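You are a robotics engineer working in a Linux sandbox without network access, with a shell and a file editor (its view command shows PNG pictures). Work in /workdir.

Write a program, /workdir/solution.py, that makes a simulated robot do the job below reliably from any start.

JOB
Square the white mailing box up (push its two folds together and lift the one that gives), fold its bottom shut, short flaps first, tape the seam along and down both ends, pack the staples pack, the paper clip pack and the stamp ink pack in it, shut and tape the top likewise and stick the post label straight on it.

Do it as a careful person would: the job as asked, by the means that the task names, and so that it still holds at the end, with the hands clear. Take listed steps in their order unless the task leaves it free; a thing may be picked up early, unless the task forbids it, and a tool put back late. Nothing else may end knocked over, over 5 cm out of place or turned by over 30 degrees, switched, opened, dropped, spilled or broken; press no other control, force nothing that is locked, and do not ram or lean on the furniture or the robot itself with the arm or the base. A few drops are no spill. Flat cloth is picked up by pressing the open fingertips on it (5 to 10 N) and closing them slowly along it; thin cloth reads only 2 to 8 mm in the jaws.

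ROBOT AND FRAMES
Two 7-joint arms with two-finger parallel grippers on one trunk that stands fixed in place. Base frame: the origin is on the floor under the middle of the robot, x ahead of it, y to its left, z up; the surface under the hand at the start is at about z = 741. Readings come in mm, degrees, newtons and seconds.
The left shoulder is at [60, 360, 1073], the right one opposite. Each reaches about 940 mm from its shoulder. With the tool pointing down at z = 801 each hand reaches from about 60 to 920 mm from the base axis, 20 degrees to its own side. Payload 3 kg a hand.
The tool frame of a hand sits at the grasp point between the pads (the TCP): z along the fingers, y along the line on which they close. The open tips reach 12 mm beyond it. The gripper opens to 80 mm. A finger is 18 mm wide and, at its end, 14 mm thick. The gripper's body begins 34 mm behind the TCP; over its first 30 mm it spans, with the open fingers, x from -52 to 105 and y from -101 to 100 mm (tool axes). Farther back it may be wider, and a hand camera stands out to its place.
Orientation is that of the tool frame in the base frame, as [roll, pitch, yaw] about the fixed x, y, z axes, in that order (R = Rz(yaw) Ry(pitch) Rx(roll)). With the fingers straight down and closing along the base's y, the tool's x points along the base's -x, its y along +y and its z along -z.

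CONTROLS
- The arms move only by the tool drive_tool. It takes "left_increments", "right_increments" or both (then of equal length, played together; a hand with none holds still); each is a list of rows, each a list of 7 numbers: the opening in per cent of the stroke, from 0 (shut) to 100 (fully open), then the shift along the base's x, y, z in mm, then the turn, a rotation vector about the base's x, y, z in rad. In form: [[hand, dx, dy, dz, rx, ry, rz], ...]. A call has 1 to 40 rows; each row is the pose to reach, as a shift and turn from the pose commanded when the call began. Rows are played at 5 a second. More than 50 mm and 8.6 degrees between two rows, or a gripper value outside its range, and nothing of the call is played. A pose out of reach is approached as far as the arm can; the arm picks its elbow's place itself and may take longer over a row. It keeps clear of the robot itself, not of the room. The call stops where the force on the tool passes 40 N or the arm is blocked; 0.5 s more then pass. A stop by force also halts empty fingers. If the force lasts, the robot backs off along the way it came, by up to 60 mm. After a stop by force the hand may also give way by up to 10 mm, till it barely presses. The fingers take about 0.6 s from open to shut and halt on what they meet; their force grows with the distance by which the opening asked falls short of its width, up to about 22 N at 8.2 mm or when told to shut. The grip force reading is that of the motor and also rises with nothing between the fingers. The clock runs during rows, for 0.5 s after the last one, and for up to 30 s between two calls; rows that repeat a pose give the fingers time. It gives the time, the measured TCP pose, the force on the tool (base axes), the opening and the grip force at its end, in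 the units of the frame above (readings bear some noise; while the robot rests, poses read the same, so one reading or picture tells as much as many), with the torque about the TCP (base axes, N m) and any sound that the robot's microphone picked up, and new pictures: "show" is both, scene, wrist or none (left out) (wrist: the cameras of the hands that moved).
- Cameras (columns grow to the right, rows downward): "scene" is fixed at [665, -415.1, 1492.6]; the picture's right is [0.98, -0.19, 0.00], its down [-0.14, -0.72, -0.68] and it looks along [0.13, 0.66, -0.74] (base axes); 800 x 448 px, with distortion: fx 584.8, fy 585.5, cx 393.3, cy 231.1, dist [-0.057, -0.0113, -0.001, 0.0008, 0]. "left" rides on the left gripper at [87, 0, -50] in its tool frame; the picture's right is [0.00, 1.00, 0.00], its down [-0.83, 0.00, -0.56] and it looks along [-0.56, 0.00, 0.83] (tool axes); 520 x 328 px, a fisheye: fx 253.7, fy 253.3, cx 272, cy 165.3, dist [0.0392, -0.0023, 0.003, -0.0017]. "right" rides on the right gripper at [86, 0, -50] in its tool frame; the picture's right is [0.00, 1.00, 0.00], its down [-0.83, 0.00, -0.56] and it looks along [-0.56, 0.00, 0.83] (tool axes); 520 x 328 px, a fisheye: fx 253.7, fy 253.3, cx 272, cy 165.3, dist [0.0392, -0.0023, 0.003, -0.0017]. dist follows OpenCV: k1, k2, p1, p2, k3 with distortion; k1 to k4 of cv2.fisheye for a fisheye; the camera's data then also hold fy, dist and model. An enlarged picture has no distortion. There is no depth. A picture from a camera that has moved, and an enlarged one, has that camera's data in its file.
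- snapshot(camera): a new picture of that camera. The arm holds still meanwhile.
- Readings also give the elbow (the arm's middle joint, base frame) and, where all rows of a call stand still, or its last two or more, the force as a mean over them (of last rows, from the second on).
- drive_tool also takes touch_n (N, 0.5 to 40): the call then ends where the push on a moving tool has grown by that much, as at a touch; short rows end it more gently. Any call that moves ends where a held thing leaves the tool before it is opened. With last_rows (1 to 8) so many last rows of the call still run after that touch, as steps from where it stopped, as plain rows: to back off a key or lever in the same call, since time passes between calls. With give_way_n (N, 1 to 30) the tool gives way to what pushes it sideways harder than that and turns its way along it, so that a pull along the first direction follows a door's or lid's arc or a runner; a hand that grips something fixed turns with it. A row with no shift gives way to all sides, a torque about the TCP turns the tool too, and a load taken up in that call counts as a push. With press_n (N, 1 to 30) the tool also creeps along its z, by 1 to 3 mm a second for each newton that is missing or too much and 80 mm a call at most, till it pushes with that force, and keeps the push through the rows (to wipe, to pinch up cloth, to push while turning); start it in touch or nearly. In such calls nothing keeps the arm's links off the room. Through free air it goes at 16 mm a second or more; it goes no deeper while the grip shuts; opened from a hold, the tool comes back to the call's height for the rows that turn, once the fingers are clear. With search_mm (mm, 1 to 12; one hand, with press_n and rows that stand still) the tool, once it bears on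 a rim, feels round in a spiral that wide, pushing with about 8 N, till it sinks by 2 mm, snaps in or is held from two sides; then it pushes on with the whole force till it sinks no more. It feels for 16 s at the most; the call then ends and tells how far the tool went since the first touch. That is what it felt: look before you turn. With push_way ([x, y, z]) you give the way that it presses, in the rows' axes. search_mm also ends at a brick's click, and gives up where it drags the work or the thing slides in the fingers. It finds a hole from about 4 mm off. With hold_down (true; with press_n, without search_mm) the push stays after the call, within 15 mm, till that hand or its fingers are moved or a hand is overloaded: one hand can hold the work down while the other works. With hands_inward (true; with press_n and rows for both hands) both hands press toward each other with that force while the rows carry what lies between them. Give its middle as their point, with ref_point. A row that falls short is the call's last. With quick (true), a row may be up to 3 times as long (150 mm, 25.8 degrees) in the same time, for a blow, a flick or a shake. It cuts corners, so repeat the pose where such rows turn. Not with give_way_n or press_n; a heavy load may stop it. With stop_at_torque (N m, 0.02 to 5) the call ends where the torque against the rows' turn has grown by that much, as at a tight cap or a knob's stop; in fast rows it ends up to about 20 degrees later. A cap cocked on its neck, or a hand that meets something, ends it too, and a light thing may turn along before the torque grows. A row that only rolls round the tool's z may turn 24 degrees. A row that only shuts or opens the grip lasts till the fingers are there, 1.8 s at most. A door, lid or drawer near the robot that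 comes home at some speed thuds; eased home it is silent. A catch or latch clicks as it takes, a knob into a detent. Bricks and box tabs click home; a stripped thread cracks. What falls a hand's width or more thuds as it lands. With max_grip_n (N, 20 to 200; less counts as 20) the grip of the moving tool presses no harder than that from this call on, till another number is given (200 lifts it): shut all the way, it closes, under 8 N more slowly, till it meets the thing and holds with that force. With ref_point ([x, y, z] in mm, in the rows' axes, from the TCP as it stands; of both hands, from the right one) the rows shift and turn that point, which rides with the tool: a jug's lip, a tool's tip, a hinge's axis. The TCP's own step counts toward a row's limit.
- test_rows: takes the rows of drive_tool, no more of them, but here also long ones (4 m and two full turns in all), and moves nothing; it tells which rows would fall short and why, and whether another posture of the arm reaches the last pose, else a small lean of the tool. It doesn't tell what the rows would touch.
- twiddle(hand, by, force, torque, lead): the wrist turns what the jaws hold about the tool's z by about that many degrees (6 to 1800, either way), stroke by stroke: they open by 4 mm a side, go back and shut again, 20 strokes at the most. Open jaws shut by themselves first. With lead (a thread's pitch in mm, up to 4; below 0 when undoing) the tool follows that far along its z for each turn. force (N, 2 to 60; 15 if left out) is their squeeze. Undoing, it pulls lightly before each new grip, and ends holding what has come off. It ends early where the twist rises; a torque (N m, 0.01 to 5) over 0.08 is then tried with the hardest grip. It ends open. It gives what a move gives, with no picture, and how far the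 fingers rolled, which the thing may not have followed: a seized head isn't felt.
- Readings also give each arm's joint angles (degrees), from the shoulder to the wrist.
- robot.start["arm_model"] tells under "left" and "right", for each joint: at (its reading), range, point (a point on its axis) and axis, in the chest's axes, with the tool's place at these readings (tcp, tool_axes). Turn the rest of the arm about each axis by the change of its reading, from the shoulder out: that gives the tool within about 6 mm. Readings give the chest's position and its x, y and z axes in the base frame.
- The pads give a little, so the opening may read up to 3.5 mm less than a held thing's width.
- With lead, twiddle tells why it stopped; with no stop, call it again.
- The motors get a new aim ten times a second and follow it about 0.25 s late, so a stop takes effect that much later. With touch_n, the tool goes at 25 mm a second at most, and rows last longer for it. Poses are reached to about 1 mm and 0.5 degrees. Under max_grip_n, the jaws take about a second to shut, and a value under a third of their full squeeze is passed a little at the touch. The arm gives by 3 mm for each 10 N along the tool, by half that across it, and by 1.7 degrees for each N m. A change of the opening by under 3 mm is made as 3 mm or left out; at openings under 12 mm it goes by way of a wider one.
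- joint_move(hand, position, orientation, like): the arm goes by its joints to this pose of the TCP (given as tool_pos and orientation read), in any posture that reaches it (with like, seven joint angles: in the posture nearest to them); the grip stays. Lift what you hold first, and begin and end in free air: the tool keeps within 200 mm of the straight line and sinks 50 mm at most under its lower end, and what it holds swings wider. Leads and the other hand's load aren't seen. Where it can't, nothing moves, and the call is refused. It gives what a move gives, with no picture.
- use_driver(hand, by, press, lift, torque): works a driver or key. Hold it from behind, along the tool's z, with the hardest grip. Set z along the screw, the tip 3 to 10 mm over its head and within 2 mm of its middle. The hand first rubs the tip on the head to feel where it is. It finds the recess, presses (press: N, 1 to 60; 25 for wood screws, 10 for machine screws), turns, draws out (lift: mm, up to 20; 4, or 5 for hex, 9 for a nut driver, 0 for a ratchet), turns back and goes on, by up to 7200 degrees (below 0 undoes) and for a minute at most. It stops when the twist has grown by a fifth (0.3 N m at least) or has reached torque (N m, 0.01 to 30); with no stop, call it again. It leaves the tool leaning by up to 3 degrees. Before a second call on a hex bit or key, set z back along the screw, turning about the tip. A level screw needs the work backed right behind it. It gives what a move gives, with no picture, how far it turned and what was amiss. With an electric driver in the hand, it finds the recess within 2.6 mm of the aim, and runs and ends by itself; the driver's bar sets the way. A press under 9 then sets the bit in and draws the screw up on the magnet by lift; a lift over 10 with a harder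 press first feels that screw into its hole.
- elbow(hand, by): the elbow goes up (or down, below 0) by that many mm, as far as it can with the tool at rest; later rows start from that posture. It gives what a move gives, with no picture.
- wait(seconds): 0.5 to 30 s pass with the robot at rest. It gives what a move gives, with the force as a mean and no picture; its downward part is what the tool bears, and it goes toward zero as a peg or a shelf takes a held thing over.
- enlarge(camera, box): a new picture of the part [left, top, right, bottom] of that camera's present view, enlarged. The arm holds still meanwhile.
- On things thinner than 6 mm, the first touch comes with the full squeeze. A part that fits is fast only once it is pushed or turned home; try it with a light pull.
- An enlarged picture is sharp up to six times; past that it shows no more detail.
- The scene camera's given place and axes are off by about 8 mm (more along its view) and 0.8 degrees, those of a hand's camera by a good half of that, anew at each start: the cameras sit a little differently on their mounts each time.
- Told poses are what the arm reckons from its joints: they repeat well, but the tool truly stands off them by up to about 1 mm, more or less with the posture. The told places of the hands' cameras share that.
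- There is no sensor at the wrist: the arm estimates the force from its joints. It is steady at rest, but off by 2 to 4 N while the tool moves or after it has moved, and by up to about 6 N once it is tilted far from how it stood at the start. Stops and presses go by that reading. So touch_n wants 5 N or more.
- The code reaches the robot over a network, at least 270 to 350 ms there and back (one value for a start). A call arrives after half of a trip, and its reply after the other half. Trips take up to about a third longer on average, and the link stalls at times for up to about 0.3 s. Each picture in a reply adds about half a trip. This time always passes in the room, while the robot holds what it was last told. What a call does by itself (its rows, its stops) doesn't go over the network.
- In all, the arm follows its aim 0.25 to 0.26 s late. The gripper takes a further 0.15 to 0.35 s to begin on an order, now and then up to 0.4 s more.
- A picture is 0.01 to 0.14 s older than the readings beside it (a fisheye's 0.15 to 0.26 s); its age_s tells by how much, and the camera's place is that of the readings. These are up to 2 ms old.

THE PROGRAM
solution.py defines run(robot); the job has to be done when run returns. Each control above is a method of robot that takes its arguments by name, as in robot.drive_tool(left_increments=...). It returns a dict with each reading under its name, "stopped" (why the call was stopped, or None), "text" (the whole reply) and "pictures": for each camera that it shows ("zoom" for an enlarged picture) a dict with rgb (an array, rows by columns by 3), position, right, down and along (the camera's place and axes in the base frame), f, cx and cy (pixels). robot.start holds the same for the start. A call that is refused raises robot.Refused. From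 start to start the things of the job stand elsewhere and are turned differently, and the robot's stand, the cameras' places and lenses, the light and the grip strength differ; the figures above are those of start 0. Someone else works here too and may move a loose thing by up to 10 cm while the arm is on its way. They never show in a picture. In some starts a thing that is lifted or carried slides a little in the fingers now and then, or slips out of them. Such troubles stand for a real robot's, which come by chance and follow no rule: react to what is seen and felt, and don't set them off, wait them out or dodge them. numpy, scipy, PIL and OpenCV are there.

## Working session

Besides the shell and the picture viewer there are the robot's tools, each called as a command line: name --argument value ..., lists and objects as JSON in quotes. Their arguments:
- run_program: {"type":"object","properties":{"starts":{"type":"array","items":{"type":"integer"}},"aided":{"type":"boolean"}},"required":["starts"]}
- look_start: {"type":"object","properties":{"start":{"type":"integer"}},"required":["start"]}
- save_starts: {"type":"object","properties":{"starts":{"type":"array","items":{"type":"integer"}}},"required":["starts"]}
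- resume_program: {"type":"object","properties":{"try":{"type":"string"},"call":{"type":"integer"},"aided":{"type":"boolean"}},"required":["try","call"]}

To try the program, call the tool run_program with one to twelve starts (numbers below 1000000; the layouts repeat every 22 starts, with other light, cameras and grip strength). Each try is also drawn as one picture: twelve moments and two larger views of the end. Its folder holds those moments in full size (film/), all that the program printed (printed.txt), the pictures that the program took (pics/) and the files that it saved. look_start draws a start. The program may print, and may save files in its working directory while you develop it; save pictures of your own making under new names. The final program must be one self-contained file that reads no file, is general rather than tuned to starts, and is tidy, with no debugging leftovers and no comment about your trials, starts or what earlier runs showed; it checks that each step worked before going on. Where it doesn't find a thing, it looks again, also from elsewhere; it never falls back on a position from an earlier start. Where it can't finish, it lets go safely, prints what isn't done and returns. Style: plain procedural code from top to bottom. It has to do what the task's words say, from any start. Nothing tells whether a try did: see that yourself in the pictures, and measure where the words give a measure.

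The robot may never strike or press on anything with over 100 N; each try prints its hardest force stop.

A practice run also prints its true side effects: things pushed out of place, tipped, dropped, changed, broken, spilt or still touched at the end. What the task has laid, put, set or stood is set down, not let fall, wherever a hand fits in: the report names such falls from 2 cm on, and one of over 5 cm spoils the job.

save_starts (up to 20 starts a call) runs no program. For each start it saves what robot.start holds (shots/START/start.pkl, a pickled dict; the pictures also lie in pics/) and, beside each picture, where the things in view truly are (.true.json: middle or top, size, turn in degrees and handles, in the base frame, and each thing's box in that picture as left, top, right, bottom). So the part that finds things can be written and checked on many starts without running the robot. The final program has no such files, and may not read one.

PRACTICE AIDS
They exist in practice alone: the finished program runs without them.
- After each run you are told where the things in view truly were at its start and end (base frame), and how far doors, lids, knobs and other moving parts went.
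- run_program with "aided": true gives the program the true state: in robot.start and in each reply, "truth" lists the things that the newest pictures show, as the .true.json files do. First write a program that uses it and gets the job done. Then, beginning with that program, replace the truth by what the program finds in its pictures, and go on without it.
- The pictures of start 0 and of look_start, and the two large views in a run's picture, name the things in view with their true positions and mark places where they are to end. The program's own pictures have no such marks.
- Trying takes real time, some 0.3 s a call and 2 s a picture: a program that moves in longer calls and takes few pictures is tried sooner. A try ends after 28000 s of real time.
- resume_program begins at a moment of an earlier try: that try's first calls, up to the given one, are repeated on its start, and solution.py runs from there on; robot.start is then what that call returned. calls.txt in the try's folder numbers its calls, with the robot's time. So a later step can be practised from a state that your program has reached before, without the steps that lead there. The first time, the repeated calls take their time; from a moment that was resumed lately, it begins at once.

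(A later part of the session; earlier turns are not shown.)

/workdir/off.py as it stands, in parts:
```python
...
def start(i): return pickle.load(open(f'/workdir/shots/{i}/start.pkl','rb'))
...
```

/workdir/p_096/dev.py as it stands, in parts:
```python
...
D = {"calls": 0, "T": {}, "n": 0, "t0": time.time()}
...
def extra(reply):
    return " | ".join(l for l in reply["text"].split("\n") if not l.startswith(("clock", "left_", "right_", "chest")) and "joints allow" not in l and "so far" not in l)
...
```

```bash
cd /workdir && cat p/dev.py; cat b.py
```

```text
# ---- DEV ----
import pickle, base64, zlib, traceback, time
np.set_printoptions(precision=1, suppress=True, linewidth=200)
D = {"calls": 0, "T": {}, "n": 0, "t0": time.time()}
def log(*a, loud=False):
    if D.get("dry"): print(*a)
    with open("log.txt", "a") as f: print(D["calls"], "!!" * bool(loud), *a, file=f)
def force(hand):
    return np.array(S["last"][hand + "_wrist_force"], float)
def extra(reply):
    return " | ".join(l for l in reply["text"].split("\n") if not l.startswith(("clock", "left_", "right_", "chest")) and "joints allow" not in l and "so far" not in l)
def st(tag="", hands=HANDS):
    r = S["last"]
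    log(tag, " ".join("%s %s F%s w%.1f" % (h[0].upper(), np.array(r[h + "_tool_pos"]), force(h), width(h)) for h in hands), extra(r)[:200])
def gs(B):
    G = inv(B) @ measured("right") @ inv(S["held"]["right"][1]); C = inv(B) @ S["aim"]["right"] @ inv(S["held"]["right"][1])
    log(" gun cmd", C[:3, 3], "is", G[:3, 3], "F", force("right") @ B[:3, :3], "FL", force("left") @ B[:3, :3], "w", width("right"), "M %.2f" % (np.array(S["last"]["right_ft_torque"]) @ B[:3, 1]), "t %.2f" % np.degrees(rotvec(C[:3, :3].T @ G[:3, :3])[2]), extra(S["last"])[:50])
def truth():
    return D["T"]
def take_truth(r):
    for t in r.get("truth") or []:
        D["T"][t["name"].replace("white mailing ", "")] = dict(t, call=D["calls"])
        if t["name"] == "staples pack": D.setdefault("zt", t["foot_top_z"][0] - 8)
def fresh():
    return {k: t for k, t in D["T"].items() if t["call"] >= D.get("moved", 0)}
def angles():
    return " ".join("%s=%.0f" % ("".join(w[:2] if w in ("back", "bottom") else w[0] for w in k.split()[1:]), t["now"]) for k, t in sorted(fresh().items(), key=lambda k: k[0].split()[2:] + k[0].split()) if "now" in t and abs(t["now"]) > 2.5)
class Logged:
    def __init__(s, robot): s.robot = robot
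    def __getattr__(s, k):
        f = getattr(s.robot, k)
        if k in ("start", "Refused"): return f
        def call(**a):
            D["calls"] += 1
            if k not in ("snapshot", "enlarge"): D["moved"] = D["calls"]
            r = f(**a); take_truth(r)
            x = extra(r)
            if k in ("drive_tool", "joint_move") and (r["stopped"] and "touch_n" not in a or "heard" in x and x.replace("rip", "").replace("snap", "").replace("heard:", "").strip(" ,|")): log("  !", D["calls"], k, x[:160], loud=True)
            return r
        return call
_begin = begin
def begin(robot):
    _begin(Logged(robot)); take_truth(robot.start)
    if RESUME:
        s, d = pickle.loads(zlib.decompress(base64.b64decode(RESUME))); S.update(s); D.update(d, t0=time.time())
def dev_skip(i, words):
    if i < D.get("step", 0) or i > LAST: return True
    D["step"] = i
    log("==", i, words, "call", D["calls"], "clock %.0f real %.0f cpu %.0f" % (S["last"]["clock"], time.time() - D["t0"], time.process_time()))
    pickle.dump(({k: v for k, v in S.items() if k not in ("robot", "last")}, D), open("state%d.pkl" % i, "wb"))
def dev_fail():
    log("".join(traceback.format_exc().splitlines(True)[1:])[-1200:]); st("at call %d" % D["calls"]); print("  call", D["calls"]); record("fail", None, pictures(["left", "right", "scene"])); log(angles())
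def dev_end():
    print("end: step", D["step"], "calls", D["calls"], "clock %.0f real %.0f" % (S["last"]["clock"], time.time() - D["t0"]))
    if LAST < 99: D["step"] += 1; pickle.dump(({k: v for k, v in S.items() if k not in ("robot", "last")}, D), open("state%d.pkl" % D["step"], "wb"))
    return LAST < 99
def off(A, B):
    e = inv(A) @ B; return np.r_[e[:3, 3], (heading(e[:3, 0]) + 90) % 180 - 90]
def seen(name, pics, match, F, form, kind):
    G = true_pose(name) if "zt" in D else None
    fl = lambda f: np.r_[f["shear"], f["upper"]]
    e = off(G, F) if G is not None else None
    log(" ", kind, name, "rec", D["n"] + 1, "%.2f" % match, "moved", off(S["at"][name], F)[[0, 1, 3]] if name in S["at"] else None, "err", e,
        *((fl(form).round(), (fl(form) - fl(true_form())).round() if "zt" in D else "") if name == "box" else ()),
        loud=D["step"] > 0 and (match < .45 or kind != "check" and e is not None and np.abs(e[[0, 1, 3]]).max() > 4))
    record(kind, name, pics if D["step"] else [], fit=(match, F, form))
def fallen(name, pics, match, F):
    t = fresh().get({"tape gun": "red tape gun"}.get(name, name), {})
    if F is not None: log("  fallen", name, "rec", D["n"] + 1, "%.2f" % match, "at", at(F, (-141.5, 50.5, 0) if name == "tape gun" else (0, 0, S["size"][name][2] / 2)), "true", t.get("centre"), "up", F[2, :3] * 10, "yaw %.0f" % heading(F[:3, 0]), loud=True); record("fallen", name, pics, fit=(match, F))
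def held(hand, pics, x, match):
    log("  held", S["held"][hand][0], "rec", D["n"] + 1, "%.2f" % match, x); record("held", None, pics, x=x)
def surveyed(pics):
    log("surveyed z err", S["at"]["table"][2, 3] - D.get("zt", np.nan)); record("calib", "box", pics, all=dict(D["T"]))
def true_pose(name):
    T = fresh(); zt = D["zt"]
    if name == "box":
        if "box" not in T and S["form"]["stance"] == "lying" and "box back wall" in T:
            b = T["box back wall"]; ax = -np.array(b["axis"]); F = frame([*b["centre"][:2], zt], rot(Z, heading(ax)))
            return F @ frame(150 * cos(180 - b["now"]) * Y)
        if "box" not in T: return None
        b = T["box"]; c = np.array(b["centre"]); stance = S["form"]["stance"]
        if stance == "lying": return frame([*c[:2], zt], rot(Z, b["yaw"] + 90))
        n = rot(Z, b["yaw"]) @ Y if stance != "on end" else S["at"]["box"][:3, 1]
        if stance == "on end":
            ax = [np.array(t["axis"]) for k, t in T.items() if k.endswith("wall") and "axis" in t]
            if ax: n = np.cross(Z, ax[0])
        ref = np.array(T["box back wall"]["centre"]) if "box back wall" in T else S["at"]["box"][:3, 3]
        n = unit(n) * np.sign(n @ (ref - c))
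        m = (c + T["box back wall"]["centre"]) / 2 if "box back wall" in T else c + 77 * n
        F = frame([*m[:2], zt], rot(Z, heading(n) + 90))
        return F @ frame(R=rot(Z, 180 * (F[:3, 0] @ S["at"]["box"][:3, 0] < 0)))
    key = {"tape gun": "red tape gun", "label feeder": "post label", "label": "post label", "board": "order board"}.get(name, name)
    if key not in T: return None
    t = T[key]; c = t["centre"]
    if name == "tape gun": return frame([*c[:2], zt + 29], rot(Z, t["yaw"])) @ frame((141.5, -50.5, 0))
    if name == "label": return frame(c, rot(Z, t["yaw"] + 90))
    if name == "label feeder": return frame([*c[:2], zt + 75], rot(Z, t["yaw"] + 90)) @ frame((-50, 0, 0))
    if name == "board": return frame([*c[:2], zt], rot(Z, t["yaw"] + 90))
    return frame([*c[:2], t["foot_top_z"][0] + 0.3], rot(Z, t["yaw"] + 90 * (name == "paper clip pack")))
def true_form():
    T = fresh(); form = dict(S["form"], upper=list(S["form"]["upper"]))
    if form["stance"] == "lying":
        for k, s in (("box left wall", 1), ("box right wall", 1), ("box back wall", -1)):
            if k in T: form["shear"] = 90 + s * (T[k]["now"] - 90)
    elif form["stance"] != "on end":
        F = true_pose("box")
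        for k, t in T.items():
            if k.endswith("bottom flap" if form["stance"] == "standing" else "top flap") and F is not None:
                form["upper"][int(round(heading(at(inv(F), t["pivot"])) / 90) + 1) % 4] = t["now"]
    return form
def record(kind, name, pics, **more):
    D["n"] += 1
    if D.get("dry"): return
    P = [dict(p, rgb=cv2.imencode(".png", p["rgb"])[1]) for p in pics]
    P = [{k: v for k, v in p.items() if not (isinstance(v, np.ndarray) and v.size > 1e4 and k != "rgb") and k != "maps"} for p in P]
    pickle.dump(dict(kind=kind, name=name, pics=P, S={k: v for k, v in S.items() if k not in ("robot", "last")}, last={k: v for k, v in S["last"].items() if k not in ("pictures", "truth")},
                     T=fresh(), pose=true_pose(name) if name and "zt" in D else None, form=true_form() if "form" in S and "zt" in D else None, step=D.get("step"), call=D["calls"], zt=D.get("zt"), **more), open("rec%03d.pkl" % D["n"], "wb"))
def sync():
    S["aim"] = {h: measured(h) for h in HANDS}; S["grip"] = {h: width(h) for h in HANDS}
# usage: b.py [final|see] [last=N] [run_start step]
import sys,glob,re,pickle,base64,zlib,py_compile,os
open('/workdir/solution.py','w').write('def run(robot): print("BUILD FAILED")\n'); a=sys.argv[1:]; mode=a.pop(0); last=99
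if a and a[0].startswith('last='): last=int(a.pop(0)[5:])
s="".join(open(f).read() for f in sorted(glob.glob('/workdir/p/[0-9]*.py')))
if mode=='final': s="".join(l for l in s.splitlines(True) if not l.rstrip().endswith('# DEV'))
else:
    res=None
    if a:
        k=a[0].split('_'); d=glob.glob('/workdir/runs/%03d_start%s'%(int(k[0]),k[1] if k[1:] else '*'))[0]; raw=open(d+'/state%s.pkl'%a[1],'rb').read(); res=base64.b64encode(zlib.compress(raw))
        print("resume",os.path.basename(d),"call",pickle.loads(raw)[1]["calls"])
    dev=open('/workdir/p/dev.py').read()+"RESUME=%r\nLAST=%d\n"%(res,last)
    k=s.index("STEPS = ["); s=s[:k]+dev+"\n\n"+s[k:]
open('/workdir/solution.py','w').write(s); py_compile.compile('/workdir/solution.py',doraise=True)
```

```bash
cd /workdir && python3 - <<'E'
import re
for s in (159,161,162,164,165,166,167,168,169):
    L=[l.split() for l in open('runs/096_start%d/calls.txt'%s)]
    k="".join({'snapshot':'s','drive_tool':'d','joint_move':'j','wait':'w'}.get(l[3],'?') for l in L)
    m=[m for m in re.finditer('(?=sd{9}s)',k) if m.start()>len(k)-70]
    for x in m:
        i=x.start(); t=[float(l[1]) for l in L[i:i+11]]
        print(s,len(k),'pinch call',L[i+8][0],[round(b-a,1) for a,b in zip(t,t[1:])])
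E
```

```text
159 686 pinch call 642 [3.8, 4.0, 1.0, 1.4, 1.6, 1.4, 1.6, 1.4, 3.8, 0.3]
161 715 pinch call 674 [3.8, 4.0, 1.0, 1.6, 1.6, 1.4, 1.7, 1.4, 3.8, 0.3]
162 681 pinch call 641 [3.9, 4.2, 1.2, 1.4, 1.6, 1.5, 1.8, 1.4, 3.9, 0.4]
164 687 pinch call 647 [3.9, 4.1, 1.1, 1.5, 1.6, 1.6, 1.7, 1.5, 3.9, 0.3]
165 686 pinch call 644 [3.8, 4.1, 1.1, 1.6, 1.6, 1.3, 1.7, 1.4, 3.9, 0.3]
166 693 pinch call 652 [3.8, 4.0, 1.2, 1.5, 1.7, 1.4, 1.7, 1.6, 3.9, 0.3]
167 710 pinch call 667 [3.9, 4.0, 1.0, 1.5, 1.6, 1.4, 1.6, 1.4, 3.9, 0.3]
168 684 pinch call 642 [3.9, 4.2, 1.1, 1.5, 1.7, 1.5, 1.7, 1.5, 3.8, 0.4]
169 699 pinch call 657 [3.9, 4.0, 1.0, 1.4, 1.5, 1.5, 1.6, 1.4, 3.8, 0.3]
```

```bash
cd /workdir && cat > solution.py <<'E'
def run(robot):
    print(robot.start["stopped"])
    print("\n".join(l for l in robot.start["text"].split("\n") if "joint" not in l and "elbow" not in l and "chest" not in l))
    open("/nonexistent/needs_other_file")
E
```

```text
(no output)
```

resume_program --try "096_start162" --call 641 --aided true

```text
start 162: the program crashed; ended at 1379 s after 0 calls; force stops 1, the hardest at 40 N; side effects: ct label is still touched; picture: runs/105_start162/film.png
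truly, at the start (base frame, mm): white mailing box middle [713.0, 178.0, 733.0], turned -93.0 degrees; staples pack middle [727.0, 486.0, 757.0], turned -68.0 degrees; white mailing box inside top [668.0, 180.0, 810.0], turned -93.0 degrees; paper clip pack middle [812.0, 514.0, 754.0], turned -78.0 degrees; stamp ink pack middle [799.0, 410.0, 757.0], turned 16.0 degrees; post label middle [924.0, -170.0, 806.0], turned -89.0 degrees; white mailing box right bottom flap middle [619.0, -3.0, 736.0], turned to -0.0 degrees (shut 90.0, open 0.0); white mailing box back bottom flap middle [617.0, 32.0, 742.0], turned to 0.0 degrees (shut 90.0, open 0.0); white mailing box right wall middle [704.0, -7.0, 736.0], turned to 2.0 degrees (shut 90.0, open 0.0); white mailing box back wall middle [705.0, 28.0, 742.0], turned to 178.0 degrees (shut 90.0, open 0.0); white mailing box right top flap middle [789.0, -11.0, 736.0], turned to -0.0 degrees (shut 90.0, open 0.0); white mailing box back top flap middle [794.0, 24.0, 742.0], turned to 0.0 degrees (shut 90.0, open 0.0); white mailing box front bottom flap middle [624.0, 182.0, 733.0], turned to 0.0 degrees (shut 90.0, open 0.0); order board middle [782.0, 462.0, 735.0], turned -72.0 degrees; white mailing box left bottom flap middle [630.0, 217.0, 740.0], turned to 0.0 degrees (shut 90.0, open 0.0); white mailing box left wall middle [714.0, 213.0, 740.0], turned to 2.0 degrees (shut 90.0, open 0.0)
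truly, at the end (base frame, mm): white mailing box middle [659.0, -12.0, 784.0], turned 177.0 degrees; staples pack middle [662.0, 85.0, 752.0], turned 88.0 degrees; white mailing box inside top [664.0, 64.0, 739.0], turned 177.0 degrees; paper clip pack middle [658.0, 19.0, 750.0], turned 178.0 degrees; stamp ink pack middle [660.0, 74.0, 788.0], turned -93.0 degrees; post label middle [932.0, -170.0, 821.0], turned -89.0 degrees; label feeder middle [957.0, -170.0, 769.0], turned -89.0 degrees; red tape gun middle [765.0, -268.0, 760.0], turned -65.0 degrees; white mailing box left wall middle [772.0, 58.0, 784.0], turned to 87.5 degrees (shut 90.0, open 0.0); white mailing box left top flap middle [734.0, 59.0, 829.0], turned to 92.5 degrees (shut 90.0, open 0.0); white mailing box left bottom flap middle [734.0, 59.0, 737.0], turned to 89.7 degrees (shut 90.0, open 0.0); white mailing box front top flap middle [662.0, 26.0, 834.0], turned to 90.3 degrees (shut 90.0, open 0.0); white mailing box front bottom flap middle [662.0, 26.0, 733.0], turned to 90.0 degrees (shut 90.0, open 0.0); mailing box leaflet middle [1000.0, 158.0, 864.0], turned -74.0 degrees; white mailing box back top flap middle [660.0, 103.0, 834.0], turned to 90.4 degrees (shut 90.0, open 0.0); white mailing box back bottom flap middle [660.0, 103.0, 733.0], turned to 90.0 degrees (shut 90.0, open 0.0)
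truly, parts that move: white mailing box right bottom flap turns from 90 (shut) to 0 (open) degrees: -0 at the start, -0.1 to 153.3 on the way, 89.9 at the end; white mailing box back bottom flap turns from 90 (shut) to 0 (open) degrees: 0 at the start, -0.1 to 90.4 on the way, 90 at the end; white mailing box right wall turns from 90 (shut) to 0 (open) degrees: 2 at the start, 2 to 135 on the way, 87.5 at the end; white mailing box back wall turns from 90 (shut) to 0 (open) degrees: 178 at the start, 45 to 178 on the way, 92.5 at the end; white mailing box right top flap turns from 90 (shut) to 0 (open) degrees: -0 at the start, -0 to 154.4 on the way, 93.7 at the end; white mailing box back top flap turns from 90 (shut) to 0 (open) degrees: 0 at the start, -106 to 90.4 on the way, 90.4 at the end; white mailing box front bottom flap turns from 90 (shut) to 0 (open) degrees: 0 at the start, 0 to 90.4 on the way, 90 at the end; white mailing box left bottom flap turns from 90 (shut) to 0 (open) degrees: 0 at the start, 0 to 151.9 on the way, 89.7 at the end
None
clock: 1379.0
left_tool_pos: [434.6, 393.8, 1051.8]
left_orientation: [179.9, -0.1, -180.0]
left_wrist_force: [0.1, -0.4, 0.1]
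left_mean force: [0.1, -0.4, 0.14]
left_ft_torque: [-0.05, -0.1, -0.02]
left_gripper_width: 80.1
left_finger_force: 0.1
right_tool_pos: [893.0, -170.7, 830.4]
right_orientation: [-145.2, -0.1, -89.3]
right_wrist_force: [1.4, 1.2, -0.4]
right_mean force: [1.31, 1.56, -0.35]
right_ft_torque: [0.09, 0.01, 0.21]
right_gripper_width: 0.3
right_finger_force: 33.2
stops so far: 1, the hardest at 40 N
Traceback (most recent call last):
  File "solution.py", line 4, in run
    open("/nonexistent/needs_other_file")
    ~~~~^^^^^^^^^^^^^^^^^^^^^^^^^^^^^^^^^
FileNotFoundError: [Errno 2] No such file or directory: '/nonexistent/needs_other_file'
```

```bash
cd /workdir && python3 b.py final && python3 - <<'E'
import re
for s in range(158,170):
    L=[l.split() for l in open('runs/096_start%d/calls.txt'%s)]
    k="".join({'snapshot':'s','drive_tool':'d','joint_move':'j','wait':'w'}.get(l[3],'?') for l in L)
    w=k.index('w'); i=k.rindex('s',0,w); t=[float(l[1]) for l in L[i:w+1]]
    print(s,'*' if s in (162,165,167,169) else ' ',i+1,k[i:w+1],[round(b-a,1) for a,b in zip(t,t[1:])])
for s in range(136,148):
    L=[l.split() for l in open('runs/084_start%d/calls.txt'%s)]
    k="".join({'snapshot':'s','drive_tool':'d','joint_move':'j','wait':'w'}.get(l[3],'?') for l in L)
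    w=k.index('w'); i=k.rindex('s',0,w); t=[float(l[1]) for l in L[i:w+1]]
    print(s,'*' if s in (139,141,144,147) else ' ',i+1,k[i:w+1],[round(b-a,1) for a,b in zip(t,t[1:])])
E
tail -2 /tmp/fg2.txt; echo regressions; grep "True False" /tmp/fg2.txt; sed -n '/^def squaring_ways/,/^def rolling_ways/p' p/3ways.py
```

```text
158   103 sdddddw [2.7, 6.3, 4.2, 3.1, 5.6, 3.9]
159   104 sdddddw [2.9, 6.2, 4.2, 3.0, 5.6, 3.8]
160   105 sdddddw [2.7, 6.3, 4.2, 3.1, 5.6, 3.8]
161   108 sdddddw [2.7, 6.2, 4.2, 3.0, 5.6, 3.8]
162 * 105 sdddddw [2.9, 6.2, 4.3, 3.1, 5.6, 3.9]
163   103 sdddddw [2.9, 6.2, 4.2, 3.1, 5.6, 3.9]
164   105 sdddddw [2.8, 6.3, 4.3, 3.3, 5.6, 3.9]
165 * 110 sddddddw [2.9, 6.1, 2.8, 2.8, 3.2, 5.7, 3.9]
166   103 sdddddw [2.9, 6.2, 4.8, 3.1, 5.7, 3.9]
167 * 115 sddddddw [2.8, 6.2, 2.8, 2.9, 3.0, 5.7, 3.8]
168   103 sdddddw [3.1, 6.3, 4.3, 3.1, 5.7, 3.9]
169 * 109 sddddddw [2.8, 6.2, 2.9, 2.8, 3.9, 5.6, 3.8]
136   103 sddddw [2.9, 8.2, 3.1, 5.7, 3.9]
137   104 sddddw [2.7, 8.2, 3.0, 5.6, 3.9]
138   103 sddddw [3.0, 8.8, 3.0, 5.6, 3.8]
139 * 133 sddddw [2.8, 8.4, 3.1, 6.1, 3.9]
140   106 sddddw [2.8, 8.3, 3.0, 5.7, 3.8]
141 * 103 sddddw [2.8, 8.3, 3.8, 5.7, 3.8]
142   105 sddddw [2.9, 8.5, 3.2, 5.7, 3.9]
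143   111 sddddw [2.9, 8.7, 3.1, 5.7, 3.9]
144 * 103 sddddw [2.8, 8.2, 3.8, 5.6, 3.8]
145   109 sddddw [2.8, 8.3, 3.0, 5.7, 3.7]
146   103 sddddw [2.9, 8.8, 3.0, 5.7, 3.9]
147 * 107 sddddw [2.9, 8.3, 3.2, 5.7, 3.8]
072_start14/rec030 3 old 0.74   4  new 0.74   4 27s True True
END
regressions
def squaring_ways(start):
    """Raise the side wall from its angle to upright against the left hand, then lean it over to its stop."""
    def near(push, lean, up=1):
        return finger("left", (0, HALF_L - push + 18 * cos(lean), up), lean, TIP, (0, 1))

    lean = np.clip(0.8 * start - 34, 0, 27)
    stages = [(start, 15, -4, lean, -6), (start, 0, -3, lean, 1)] + [k for k in (
        (30, -3, 1, 0, 2), (40, -4, 2, 0, 2), (50, -4, 2, 6, 2), (60, -3, 1, 14, 2), (70, -2, -2, 22, 2), (78, -2, -5, 27, 2),
        (84, -1, -7, 27, -6), (90, 0, -7.5, 27, -14)) if k[0] > start + 2]
    over = ((100, 1, -7.5, 18), (110, 2, -6.5, 10), (120, 3, -5, 3), (130, 3, -3, 0), (138, 3, -3, 0),
            (130, 3, -1, 0), (120, 3, 0, 0), (110, 3, 1, 0), (100, 3, 3, 0), (95, 3, 45, 0))
    return {"left": [near(-6, lean, 70)] + [near(k[4], k[3]) for k in stages] + [near(-50, 27, 50), near(-190, 15, 210)],
            "right": [corner(start, 15, 60)] + [corner(*k[:3]) for k in stages] + [corner(*k) for k in over]}


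def rolling_ways(half, before, after, first, shift=np.eye(4), turn=90):
```

```bash
cd /workdir && python3 - <<'E'
from sub import *
import inspect,sub as m
print(inspect.getsource(m)[:400])
s=open('p/dev.py').read()
a='''            x = extra(r)
'''
b='''            x = extra(r)
            far = [l for l in r["text"].split("\\n") if "so far" in l]
            if far and far[0] != D.get("stops"):
                D["stops"] = far[0]; print("  STOP", D["calls"], far[0][14:], [f.name for f in traceback.extract_stack()[-5:-1]], str(r["stopped"])[:90])
'''
assert s.count(a)==1
open('p/dev.py','w').write(s.replace(a,b))
E
python3 b.py see && cp -r p p_106; df -h /workdir | tail -1
```

```text
def sub(f,a,b,n=1):
    s=open(f).read(); assert s.count(a)>=1,(f,a); assert n==0 or s.count(a)==n,(f,a,s.count(a)); open(f,'w').write(s.replace(a,b))
def fn(f,name,new):
    """replace a whole top-level function"""
    import re
    s=open(f).read(); m=re.search(r'^def %s\(.*?(?=\n\n\n|\n*\Z)'%name,s,re.S|re.M); assert m,name
    open(f,'w').write(s[:m.start()]+new.strip('\n')+s[m.end():] if new 
/dev/vda        252G   13G   69G  16% /
```

run_program --starts '[170,171,173,174,175,176,177,178,179,180,181,182]' --aided true

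```text
start 170: the program ran to its end; ended at 1568 s after 716 calls; force stops 0; side effects: none; picture: runs/106_start170/film.png
truly, at the start (base frame, mm): staples pack middle [685.0, 530.0, 762.0], turned -70.0 degrees; white mailing box inside top [646.0, 195.0, 815.0], turned -92.0 degrees; paper clip pack middle [772.0, 555.0, 759.0], turned -80.0 degrees; stamp ink pack middle [755.0, 451.0, 762.0], turned 14.0 degrees; post label middle [904.0, -104.0, 811.0], turned -93.0 degrees; white mailing box back bottom flap middle [596.0, 47.0, 747.0], turned to 0.0 degrees (shut 90.0, open 0.0); white mailing box right bottom flap middle [598.0, 12.0, 741.0], turned to -0.0 degrees (shut 90.0, open 0.0); white mailing box back wall middle [685.0, 44.0, 747.0], turned to 178.0 degrees (shut 90.0, open 0.0); white mailing box right wall middle [683.0, 8.0, 741.0], turned to 2.0 degrees (shut 90.0, open 0.0); white mailing box front bottom flap middle [601.0, 197.0, 738.0], turned to 0.0 degrees (shut 90.0, open 0.0); white mailing box left bottom flap middle [607.0, 232.0, 745.0], turned to 0.0 degrees (shut 90.0, open 0.0); white mailing box back top flap middle [773.0, 40.0, 747.0], turned to 0.0 degrees (shut 90.0, open 0.0); white mailing box right top flap middle [768.0, 5.0, 741.0], turned to -0.0 degrees (shut 90.0, open 0.0); white mailing box left wall middle [692.0, 229.0, 745.0], turned to 2.0 degrees (shut 90.0, open 0.0); white mailing box front top flap middle [779.0, 190.0, 738.0], turned to 0.0 degrees (shut 90.0, open 0.0); red tape gun middle [721.0, -215.0, 765.0], turned -75.0 degrees
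truly, at the end (base frame, mm): white mailing box middle [644.0, 16.0, 789.0], turned 179.0 degrees; post label middle [641.0, 135.0, 841.0], turned -90.0 degrees; red tape gun middle [719.0, -217.0, 765.0], turned -75.0 degrees; white mailing box right top flap middle [568.0, 95.0, 833.0], turned to 93.1 degrees (shut 90.0, open 0.0); white mailing box front top flap middle [645.0, 54.0, 839.0], turned to 90.3 degrees (shut 90.0, open 0.0); white mailing box back top flap middle [639.0, 132.0, 839.0], turned to 90.3 degrees (shut 90.0, open 0.0); white mailing box back wall middle [640.0, 170.0, 789.0], turned to 92.5 degrees (shut 90.0, open 0.0); white mailing box right wall middle [530.0, 94.0, 789.0], turned to 87.5 degrees (shut 90.0, open 0.0)
truly, parts that move: white mailing box back bottom flap turns from 90 (shut) to 0 (open) degrees: 0 at the start, -0.1 to 90.4 on the way, 90 at the end; white mailing box right bottom flap turns from 90 (shut) to 0 (open) degrees: -0 at the start, -0.2 to 153.5 on the way, 89.9 at the end; white mailing box back wall turns from 90 (shut) to 0 (open) degrees: 178 at the start, 45 to 178 on the way, 92.5 at the end; white mailing box right wall turns from 90 (shut) to 0 (open) degrees: 2 at the start, 2 to 135 on the way, 87.5 at the end; white mailing box front bottom flap turns from 90 (shut) to 0 (open) degrees: 0 at the start, 0 to 90.4 on the way, 90 at the end; white mailing box left bottom flap turns from 90 (shut) to 0 (open) degrees: 0 at the start, 0 to 154 on the way, 90.4 at the end; white mailing box back top flap turns from 90 (shut) to 0 (open) degrees: 0 at the start, -106.3 to 90.4 on the way, 90.3 at the end; white mailing box right top flap turns from 90 (shut) to 0 (open) degrees: -0 at the start, -0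 to 153.6 on the way, 93.1 at the end
Could not tape the bottom: the tape gun has slipped out of the jaws.
  call 230
end: step 20 calls 712 clock 1557 real 1473

start 171: the program ran to its end; ended at 1399 s after 679 calls; force stops 1, the hardest at 40 N; side effects: none; picture: runs/106_start171/film.png
truly, at the start (base frame, mm): white mailing box middle [729.0, -132.0, 746.0], turned -100.0 degrees; staples pack middle [804.0, 197.0, 770.0], turned -87.0 degrees; white mailing box inside top [685.0, -125.0, 823.0], turned -100.0 degrees; paper clip pack middle [894.0, 196.0, 767.0], turned -97.0 degrees; stamp ink pack middle [848.0, 102.0, 770.0], turned -3.0 degrees; post label middle [760.0, -489.0, 819.0], turned -105.0 degrees; white mailing box back bottom flap middle [615.0, -264.0, 755.0], turned to 0.1 degrees (shut 90.0, open 0.0); white mailing box right bottom flap middle [612.0, -299.0, 748.0], turned to -0.0 degrees (shut 90.0, open 0.0); white mailing box back wall middle [702.0, -280.0, 755.0], turned to 178.0 degrees (shut 90.0, open 0.0); white mailing box right wall middle [696.0, -315.0, 748.0], turned to 2.0 degrees (shut 90.0, open 0.0); white mailing box left bottom flap middle [652.0, -83.0, 753.0], turned to 0.0 degrees (shut 90.0, open 0.0); white mailing box front bottom flap middle [642.0, -117.0, 746.0], turned to 0.0 degrees (shut 90.0, open 0.0); order board middle [849.0, 157.0, 748.0], turned -91.0 degrees; white mailing box left wall middle [735.0, -98.0, 753.0], turned to 2.0 degrees (shut 90.0, open 0.0); red tape gun middle [607.0, -505.0, 773.0], turned -89.0 degrees; white mailing box back top flap middle [790.0, -296.0, 755.0], turned to 0.0 degrees (shut 90.0, open 0.0)
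truly, at the end (base frame, mm): white mailing box middle [639.0, -14.0, 797.0], turned 3.0 degrees; post label middle [641.0, -47.0, 849.0], turned -87.0 degrees; red tape gun middle [608.0, -502.0, 773.0], turned -90.0 degrees; white mailing box front top flap middle [641.0, -52.0, 847.0], turned to 90.4 degrees (shut 90.0, open 0.0); white mailing box left top flap middle [572.0, -93.0, 841.0], turned to 93.9 degrees (shut 90.0, open 0.0); white mailing box back top flap middle [650.0, -129.0, 847.0], turned to 90.2 degrees (shut 90.0, open 0.0); white mailing box left wall middle [534.0, -96.0, 797.0], turned to 87.6 degrees (shut 90.0, open 0.0); white mailing box back wall middle [652.0, -167.0, 797.0], turned to 92.4 degrees (shut 90.0, open 0.0)
truly, parts that move: white mailing box back bottom flap turns from 90 (shut) to 0 (open) degrees: 0.1 at the start, 0.1 to 90.4 on the way, 90 at the end; white mailing box right bottom flap turns from 90 (shut) to 0 (open) degrees: -0 at the start, -0.1 to 153.4 on the way, 89.9 at the end; white mailing box back wall turns from 90 (shut) to 0 (open) degrees: 178 at the start, 45 to 178 on the way, 92.4 at the end; white mailing box right wall turns from 90 (shut) to 0 (open) degrees: 2 at the start, 2 to 135 on the way, 87.6 at the end; white mailing box left bottom flap turns from 90 (shut) to 0 (open) degrees: 0 at the start, 0 to 152.7 on the way, 89.8 at the end; white mailing box front bottom flap turns from 90 (shut) to 0 (open) degrees: 0 at the start, 0 to 90.4 on the way, 90.1 at the end; white mailing box left wall turns from 90 (shut) to 0 (open) degrees: 2 at the start, 2 to 135 on the way, 87.6 at the end; white mailing box back top flap turns from 90 (shut) to 0 (open) degrees: 0 at the start, -106.5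 to 90.4 on the way, 90.2 at the end
  STOP 108 1, the hardest at 40 N ['run', 'carry_out', 'square_box', 'move'] stopped in row 11 (right hand): the force on the tool passed its limit at 40 N (the readin
end: step 20 calls 675 clock 1390 real 1319

start 173: the program ran to its end; ended at 1612 s after 732 calls; force stops 0; side effects: none; picture: runs/106_start173/film.png
truly, at the start (base frame, mm): white mailing box middle [717.0, -62.0, 738.0], turned -83.0 degrees; staples pack middle [779.0, 219.0, 761.0], turned -90.0 degrees; white mailing box inside top [672.0, -67.0, 814.0], turned -83.0 degrees; paper clip pack middle [869.0, 212.0, 759.0], turned -100.0 degrees; stamp ink pack middle [817.0, 121.0, 762.0], turned -6.0 degrees; post label middle [795.0, -413.0, 811.0], turned -121.0 degrees; white mailing box back bottom flap middle [647.0, -222.0, 747.0], turned to 0.0 degrees (shut 90.0, open 0.0); white mailing box right bottom flap middle [656.0, -256.0, 740.0], turned to -0.0 degrees (shut 90.0, open 0.0); white mailing box back wall middle [736.0, -211.0, 747.0], turned to 178.0 degrees (shut 90.0, open 0.0); white mailing box back top flap middle [824.0, -199.0, 747.0], turned to 0.0 degrees (shut 90.0, open 0.0); white mailing box front bottom flap middle [629.0, -73.0, 738.0], turned to 0.0 degrees (shut 90.0, open 0.0); white mailing box left bottom flap middle [628.0, -38.0, 744.0], turned to 0.0 degrees (shut 90.0, open 0.0); white mailing box left wall middle [712.0, -27.0, 744.0], turned to 2.0 degrees (shut 90.0, open 0.0); label feeder middle [823.0, -430.0, 773.0], turned -121.0 degrees; white mailing box front top flap middle [805.0, -51.0, 738.0], turned to 0.0 degrees (shut 90.0, open 0.0); red tape gun middle [602.0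, -484.0, 765.0], turned -97.0 degrees
truly, at the end (base frame, mm): white mailing box middle [663.0, 14.0, 788.0], turned -14.0 degrees; post label middle [655.0, -19.0, 841.0], turned -104.0 degrees; red tape gun middle [603.0, -481.0, 765.0], turned -97.0 degrees; white mailing box back top flap middle [638.0, -99.0, 839.0], turned to 90.3 degrees (shut 90.0, open 0.0); white mailing box left top flap middle [575.0, -42.0, 832.0], turned to 94.1 degrees (shut 90.0, open 0.0); white mailing box back wall middle [629.0, -136.0, 788.0], turned to 91.7 degrees (shut 90.0, open 0.0); white mailing box front top flap middle [653.0, -23.0, 839.0], turned to 90.4 degrees (shut 90.0, open 0.0); white mailing box left wall middle [537.0, -34.0, 788.0], turned to 88.3 degrees (shut 90.0, open 0.0)
truly, parts that move: white mailing box back bottom flap turns from 90 (shut) to 0 (open) degrees: 0 at the start, 0 to 90.5 on the way, 90 at the end; white mailing box right bottom flap turns from 90 (shut) to 0 (open) degrees: -0 at the start, -0.1 to 154.4 on the way, 90.7 at the end; white mailing box back wall turns from 90 (shut) to 0 (open) degrees: 178 at the start, 45 to 178 on the way, 91.7 at the end; white mailing box back top flap turns from 90 (shut) to 0 (open) degrees: 0 at the start, -115.2 to 90.5 on the way, 90.3 at the end; white mailing box front bottom flap turns from 90 (shut) to 0 (open) degrees: 0 at the start, 0 to 90.5 on the way, 90.2 at the end; white mailing box left bottom flap turns from 90 (shut) to 0 (open) degrees: 0 at the start, 0 to 152.5 on the way, 89.9 at the end; white mailing box left wall turns from 90 (shut) to 0 (open) degrees: 2 at the start, 2 to 135 on the way, 88.3 at the end; white mailing box front top flap turns from 90 (shut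) to 0 (open) degrees: 0 at the start, -106.7 to 90.5 on the way, 90.4 at the end
end: step 20 calls 726 clock 1598 real 1439

start 174: the program ran to its end; ended at 1465 s after 691 calls; force stops 0; side effects: none; picture: runs/106_start174/film.png
truly, at the start (base frame, mm): white mailing box middle [715.0, -51.0, 738.0], turned -95.0 degrees; staples pack middle [799.0, 211.0, 761.0], turned -95.0 degrees; white mailing box inside top [671.0, -47.0, 814.0], turned -95.0 degrees; paper clip pack middle [887.0, 197.0, 759.0], turned -105.0 degrees; stamp ink pack middle [828.0, 110.0, 762.0], turned -11.0 degrees; post label middle [767.0, -404.0, 811.0], turned -71.0 degrees; white mailing box back bottom flap middle [613.0, -192.0, 747.0], turned to 0.0 degrees (shut 90.0, open 0.0); white mailing box right bottom flap middle [613.0, -227.0, 740.0], turned to -0.0 degrees (shut 90.0, open 0.0); white mailing box back wall middle [701.0, -200.0, 747.0], turned to 178.0 degrees (shut 90.0, open 0.0); white mailing box right wall middle [698.0, -235.0, 740.0], turned to 2.0 degrees (shut 90.0, open 0.0); white mailing box front bottom flap middle [627.0, -43.0, 738.0], turned to 0.0 degrees (shut 90.0, open 0.0); order board middle [837.0, 164.0, 740.0], turned -99.0 degrees; white mailing box left bottom flap middle [634.0, -8.0, 744.0], turned to 0.0 degrees (shut 90.0, open 0.0); red tape gun middle [620.0, -454.0, 765.0], turned -95.0 degrees; white mailing box left wall middle [718.0, -16.0, 744.0], turned to 2.0 degrees (shut 90.0, open 0.0); white mailing box back top flap middle [790.0, -208.0, 747.0], turned to 0.0 degrees (shut 90.0, open 0.0)
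truly, at the end (base frame, mm): white mailing box middle [621.0, -137.0, 788.0], turned 166.0 degrees; post label middle [644.0, -20.0, 841.0], turned -104.0 degrees; red tape gun middle [618.0, -450.0, 765.0], turned -95.0 degrees; white mailing box front top flap middle [630.0, -100.0, 839.0], turned to 90.3 degrees (shut 90.0, open 0.0); white mailing box right top flap middle [565.0, -42.0, 832.0], turned to 95.0 degrees (shut 90.0, open 0.0); white mailing box back top flap middle [643.0, -23.0, 839.0], turned to 90.4 degrees (shut 90.0, open 0.0); white mailing box back wall middle [652.0, 14.0, 788.0], turned to 92.5 degrees (shut 90.0, open 0.0); white mailing box right wall middle [528.0, -34.0, 788.0], turned to 87.5 degrees (shut 90.0, open 0.0)
truly, parts that move: white mailing box back bottom flap turns from 90 (shut) to 0 (open) degrees: 0 at the start, 0 to 90.4 on the way, 90 at the end; white mailing box right bottom flap turns from 90 (shut) to 0 (open) degrees: -0 at the start, -0.1 to 153.8 on the way, 89.9 at the end; white mailing box back wall turns from 90 (shut) to 0 (open) degrees: 178 at the start, 45 to 178 on the way, 92.5 at the end; white mailing box right wall turns from 90 (shut) to 0 (open) degrees: 2 at the start, 2 to 135 on the way, 87.5 at the end; white mailing box front bottom flap turns from 90 (shut) to 0 (open) degrees: 0 at the start, 0 to 90.4 on the way, 90 at the end; white mailing box left bottom flap turns from 90 (shut) to 0 (open) degrees: 0 at the start, 0 to 153.2 on the way, 89.9 at the end; white mailing box left wall turns from 90 (shut) to 0 (open) degrees: 2 at the start, 2 to 135 on the way, 87.5 at the end; white mailing box back top flap turns from 90 (shut) to 0 (open) degrees: 0 at the start, -107.1 to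 90.4 on the way, 90.4 at the end
end: step 20 calls 687 clock 1456 real 1381

start 175: the program ran to its end; ended at 1488 s after 714 calls; force stops 0; side effects: none; picture: runs/106_start175/film.png
truly, at the start (base frame, mm): white mailing box middle [702.0, -38.0, 737.0], turned -76.0 degrees; staples pack middle [785.0, 278.0, 760.0], turned -81.0 degrees; white mailing box inside top [659.0, -49.0, 813.0], turned -76.0 degrees; paper clip pack middle [875.0, 287.0, 757.0], turned -91.0 degrees; stamp ink pack middle [839.0, 188.0, 760.0], turned 3.0 degrees; post label middle [832.0, -365.0, 810.0], turned -70.0 degrees; white mailing box back bottom flap middle [651.0, -204.0, 745.0], turned to 0.2 degrees (shut 90.0, open 0.0); white mailing box back wall middle [738.0, -183.0, 745.0], turned to 178.0 degrees (shut 90.0, open 0.0); order board middle [834.0, 243.0, 738.0], turned -85.0 degrees; red tape gun middle [681.0, -433.0, 763.0], turned -87.0 degrees; white mailing box front bottom flap middle [616.0, -59.0, 737.0], turned to 0.0 degrees (shut 90.0, open 0.0); white mailing box left bottom flap middle [612.0, -24.0, 743.0], turned to 0.0 degrees (shut 90.0, open 0.0); white mailing box back top flap middle [824.0, -162.0, 745.0], turned to 0.0 degrees (shut 90.0, open 0.0); label feeder middle [863.0, -354.0, 772.0], turned -70.0 degrees; white mailing box left wall middle [694.0, -4.0, 743.0], turned to 2.0 degrees (shut 90.0, open 0.0); white mailing box left top flap middle [777.0, 16.0, 743.0], turned to 0.0 degrees (shut 90.0, open 0.0)
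truly, at the end (base frame, mm): white mailing box middle [680.0, 44.0, 787.0], turned -11.0 degrees; post label middle [675.0, 9.0, 840.0], turned -101.0 degrees; red tape gun middle [683.0, -431.0, 763.0], turned -87.0 degrees; white mailing box left top flap middle [595.0, -16.0, 832.0], turned to 93.2 degrees (shut 90.0, open 0.0); white mailing box back top flap middle [662.0, -70.0, 837.0], turned to 90.3 degrees (shut 90.0, open 0.0); white mailing box back wall middle [654.0, -107.0, 787.0], turned to 92.0 degrees (shut 90.0, open 0.0); white mailing box front top flap middle [672.0, 7.0, 837.0], turned to 90.4 degrees (shut 90.0, open 0.0); white mailing box left wall middle [557.0, -10.0, 787.0], turned to 88.0 degrees (shut 90.0, open 0.0)
truly, parts that move: white mailing box back bottom flap turns from 90 (shut) to 0 (open) degrees: 0.2 at the start, 0.2 to 90.5 on the way, 90 at the end; white mailing box back wall turns from 90 (shut) to 0 (open) degrees: 178 at the start, 45 to 178 on the way, 92 at the end; white mailing box front bottom flap turns from 90 (shut) to 0 (open) degrees: 0 at the start, -0.1 to 90.4 on the way, 90.2 at the end; white mailing box left bottom flap turns from 90 (shut) to 0 (open) degrees: 0 at the start, 0 to 152.2 on the way, 89.9 at the end; white mailing box back top flap turns from 90 (shut) to 0 (open) degrees: 0 at the start, -116.9 to 90.5 on the way, 90.3 at the end; white mailing box left wall turns from 90 (shut) to 0 (open) degrees: 2 at the start, 2 to 135 on the way, 88 at the end; white mailing box left top flap turns from 90 (shut) to 0 (open) degrees: 0 at the start, 0 to 153.8 on the way, 93.2 at the end; white mailing box front top flap turns from 90 (shut) to 0 (open) degrees: 0 at the start, -106.9 to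 90.4 on the way, 90.4 at the end
refused [   4.8   59.9   42.    35.9  -28.4  104.3 -113.1]
end: step 20 calls 709 clock 1476 real 1367

start 176: the program ran to its end; ended at 1648 s after 755 calls; force stops 0; side effects: none; picture: runs/106_start176/film.png
truly, at the start (base frame, mm): white mailing box middle [712.0, 249.0, 738.0], turned -83.0 degrees; staples pack middle [644.0, 546.0, 762.0], turned -72.0 degrees; white mailing box inside top [668.0, 244.0, 815.0], turned -83.0 degrees; paper clip pack middle [732.0, 568.0, 759.0], turned -82.0 degrees; stamp ink pack middle [711.0, 465.0, 762.0], turned 12.0 degrees; post label middle [859.0, -62.0, 811.0], turned -76.0 degrees; white mailing box back bottom flap middle [642.0, 89.0, 747.0], turned to 0.0 degrees (shut 90.0, open 0.0); white mailing box back wall middle [730.0, 100.0, 747.0], turned to 178.0 degrees (shut 90.0, open 0.0); white mailing box back top flap middle [818.0, 111.0, 747.0], turned to 0.0 degrees (shut 90.0, open 0.0); label feeder middle [891.0, -53.0, 774.0], turned -76.0 degrees; red tape gun middle [756.0, -191.0, 765.0], turned -78.0 degrees; white mailing box front bottom flap middle [624.0, 238.0, 738.0], turned to 0.0 degrees (shut 90.0, open 0.0); white mailing box left bottom flap middle [624.0, 274.0, 745.0], turned to 0.0 degrees (shut 90.0, open 0.0); white mailing box left wall middle [708.0, 284.0, 745.0], turned to 2.0 degrees (shut 90.0, open 0.0); white mailing box front top flap middle [800.0, 259.0, 738.0], turned to 0.0 degrees (shut 90.0, open 0.0); order board middle [698.0, 518.0, 740.0], turned -76.0 degrees
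truly, at the end (base frame, mm): white mailing box middle [617.0, 195.0, 789.0], turned 0.0 degrees; post label middle [618.0, 160.0, 841.0], turned -89.0 degrees; red tape gun middle [758.0, -196.0, 765.0], turned -78.0 degrees; white mailing box left top flap middle [546.0, 120.0, 834.0], turned to 92.1 degrees (shut 90.0, open 0.0); white mailing box back top flap middle [623.0, 80.0, 839.0], turned to 90.3 degrees (shut 90.0, open 0.0); white mailing box back wall middle [623.0, 42.0, 789.0], turned to 92.5 degrees (shut 90.0, open 0.0); white mailing box front top flap middle [617.0, 157.0, 839.0], turned to 90.3 degrees (shut 90.0, open 0.0); white mailing box left wall middle [508.0, 118.0, 789.0], turned to 87.5 degrees (shut 90.0, open 0.0); order board middle [698.0, 518.0, 740.0], turned -76.0 degrees
truly, parts that move: white mailing box back bottom flap turns from 90 (shut) to 0 (open) degrees: 0 at the start, 0 to 90.4 on the way, 90 at the end; white mailing box back wall turns from 90 (shut) to 0 (open) degrees: 178 at the start, 45 to 178 on the way, 92.5 at the end; white mailing box back top flap turns from 90 (shut) to 0 (open) degrees: 0 at the start, -106.4 to 90.4 on the way, 90.3 at the end; white mailing box front bottom flap turns from 90 (shut) to 0 (open) degrees: 0 at the start, 0 to 90.4 on the way, 90 at the end; white mailing box left bottom flap turns from 90 (shut) to 0 (open) degrees: 0 at the start, 0 to 153.5 on the way, 90.2 at the end; white mailing box left wall turns from 90 (shut) to 0 (open) degrees: 2 at the start, 2 to 135 on the way, 87.5 at the end; white mailing box front top flap turns from 90 (shut) to 0 (open) degrees: 0 at the start, -111.1 to 90.4 on the way, 90.3 at the end; white mailing box left top flap turns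 from 90 (shut) to 0 (open) degrees: 0 at the start, 0 to 152 on the way, 92.1 at the end
Could not tape the bottom: the tape gun has slipped out of the jaws.
  call 231
Could not tape the top: the tape gun has slipped out of the jaws.
  call 596
end: step 20 calls 751 clock 1639 real 1580

start 177: the program ran to its end; ended at 1509 s after 710 calls; force stops 0; side effects: none; picture: runs/106_start177/film.png
truly, at the start (base frame, mm): white mailing box middle [711.0, -156.0, 750.0], turned -77.0 degrees; staples pack middle [808.0, 140.0, 774.0], turned -96.0 degrees; white mailing box inside top [667.0, -166.0, 827.0], turned -77.0 degrees; paper clip pack middle [896.0, 124.0, 772.0], turned -106.0 degrees; stamp ink pack middle [835.0, 38.0, 775.0], turned -12.0 degrees; post label middle [700.0, -484.0, 824.0], turned -121.0 degrees; white mailing box back bottom flap middle [659.0, -322.0, 760.0], turned to 0.0 degrees (shut 90.0, open 0.0); red tape gun middle [507.0, -531.0, 778.0], turned -101.0 degrees; label feeder middle [728.0, -500.0, 786.0], turned -121.0 degrees; white mailing box back wall middle [745.0, -302.0, 760.0], turned to 178.0 degrees (shut 90.0, open 0.0); white mailing box front bottom flap middle [624.0, -176.0, 750.0], turned to 0.0 degrees (shut 90.0, open 0.0); white mailing box left bottom flap middle [620.0, -141.0, 757.0], turned to 0.0 degrees (shut 90.0, open 0.0); white mailing box back top flap middle [832.0, -281.0, 760.0], turned to 0.0 degrees (shut 90.0, open 0.0); white mailing box left wall middle [703.0, -122.0, 757.0], turned to 2.0 degrees (shut 90.0, open 0.0); order board middle [845.0, 93.0, 753.0], turned -100.0 degrees; white mailing box front top flap middle [797.0, -135.0, 750.0], turned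 to 0.0 degrees (shut 90.0, open 0.0)
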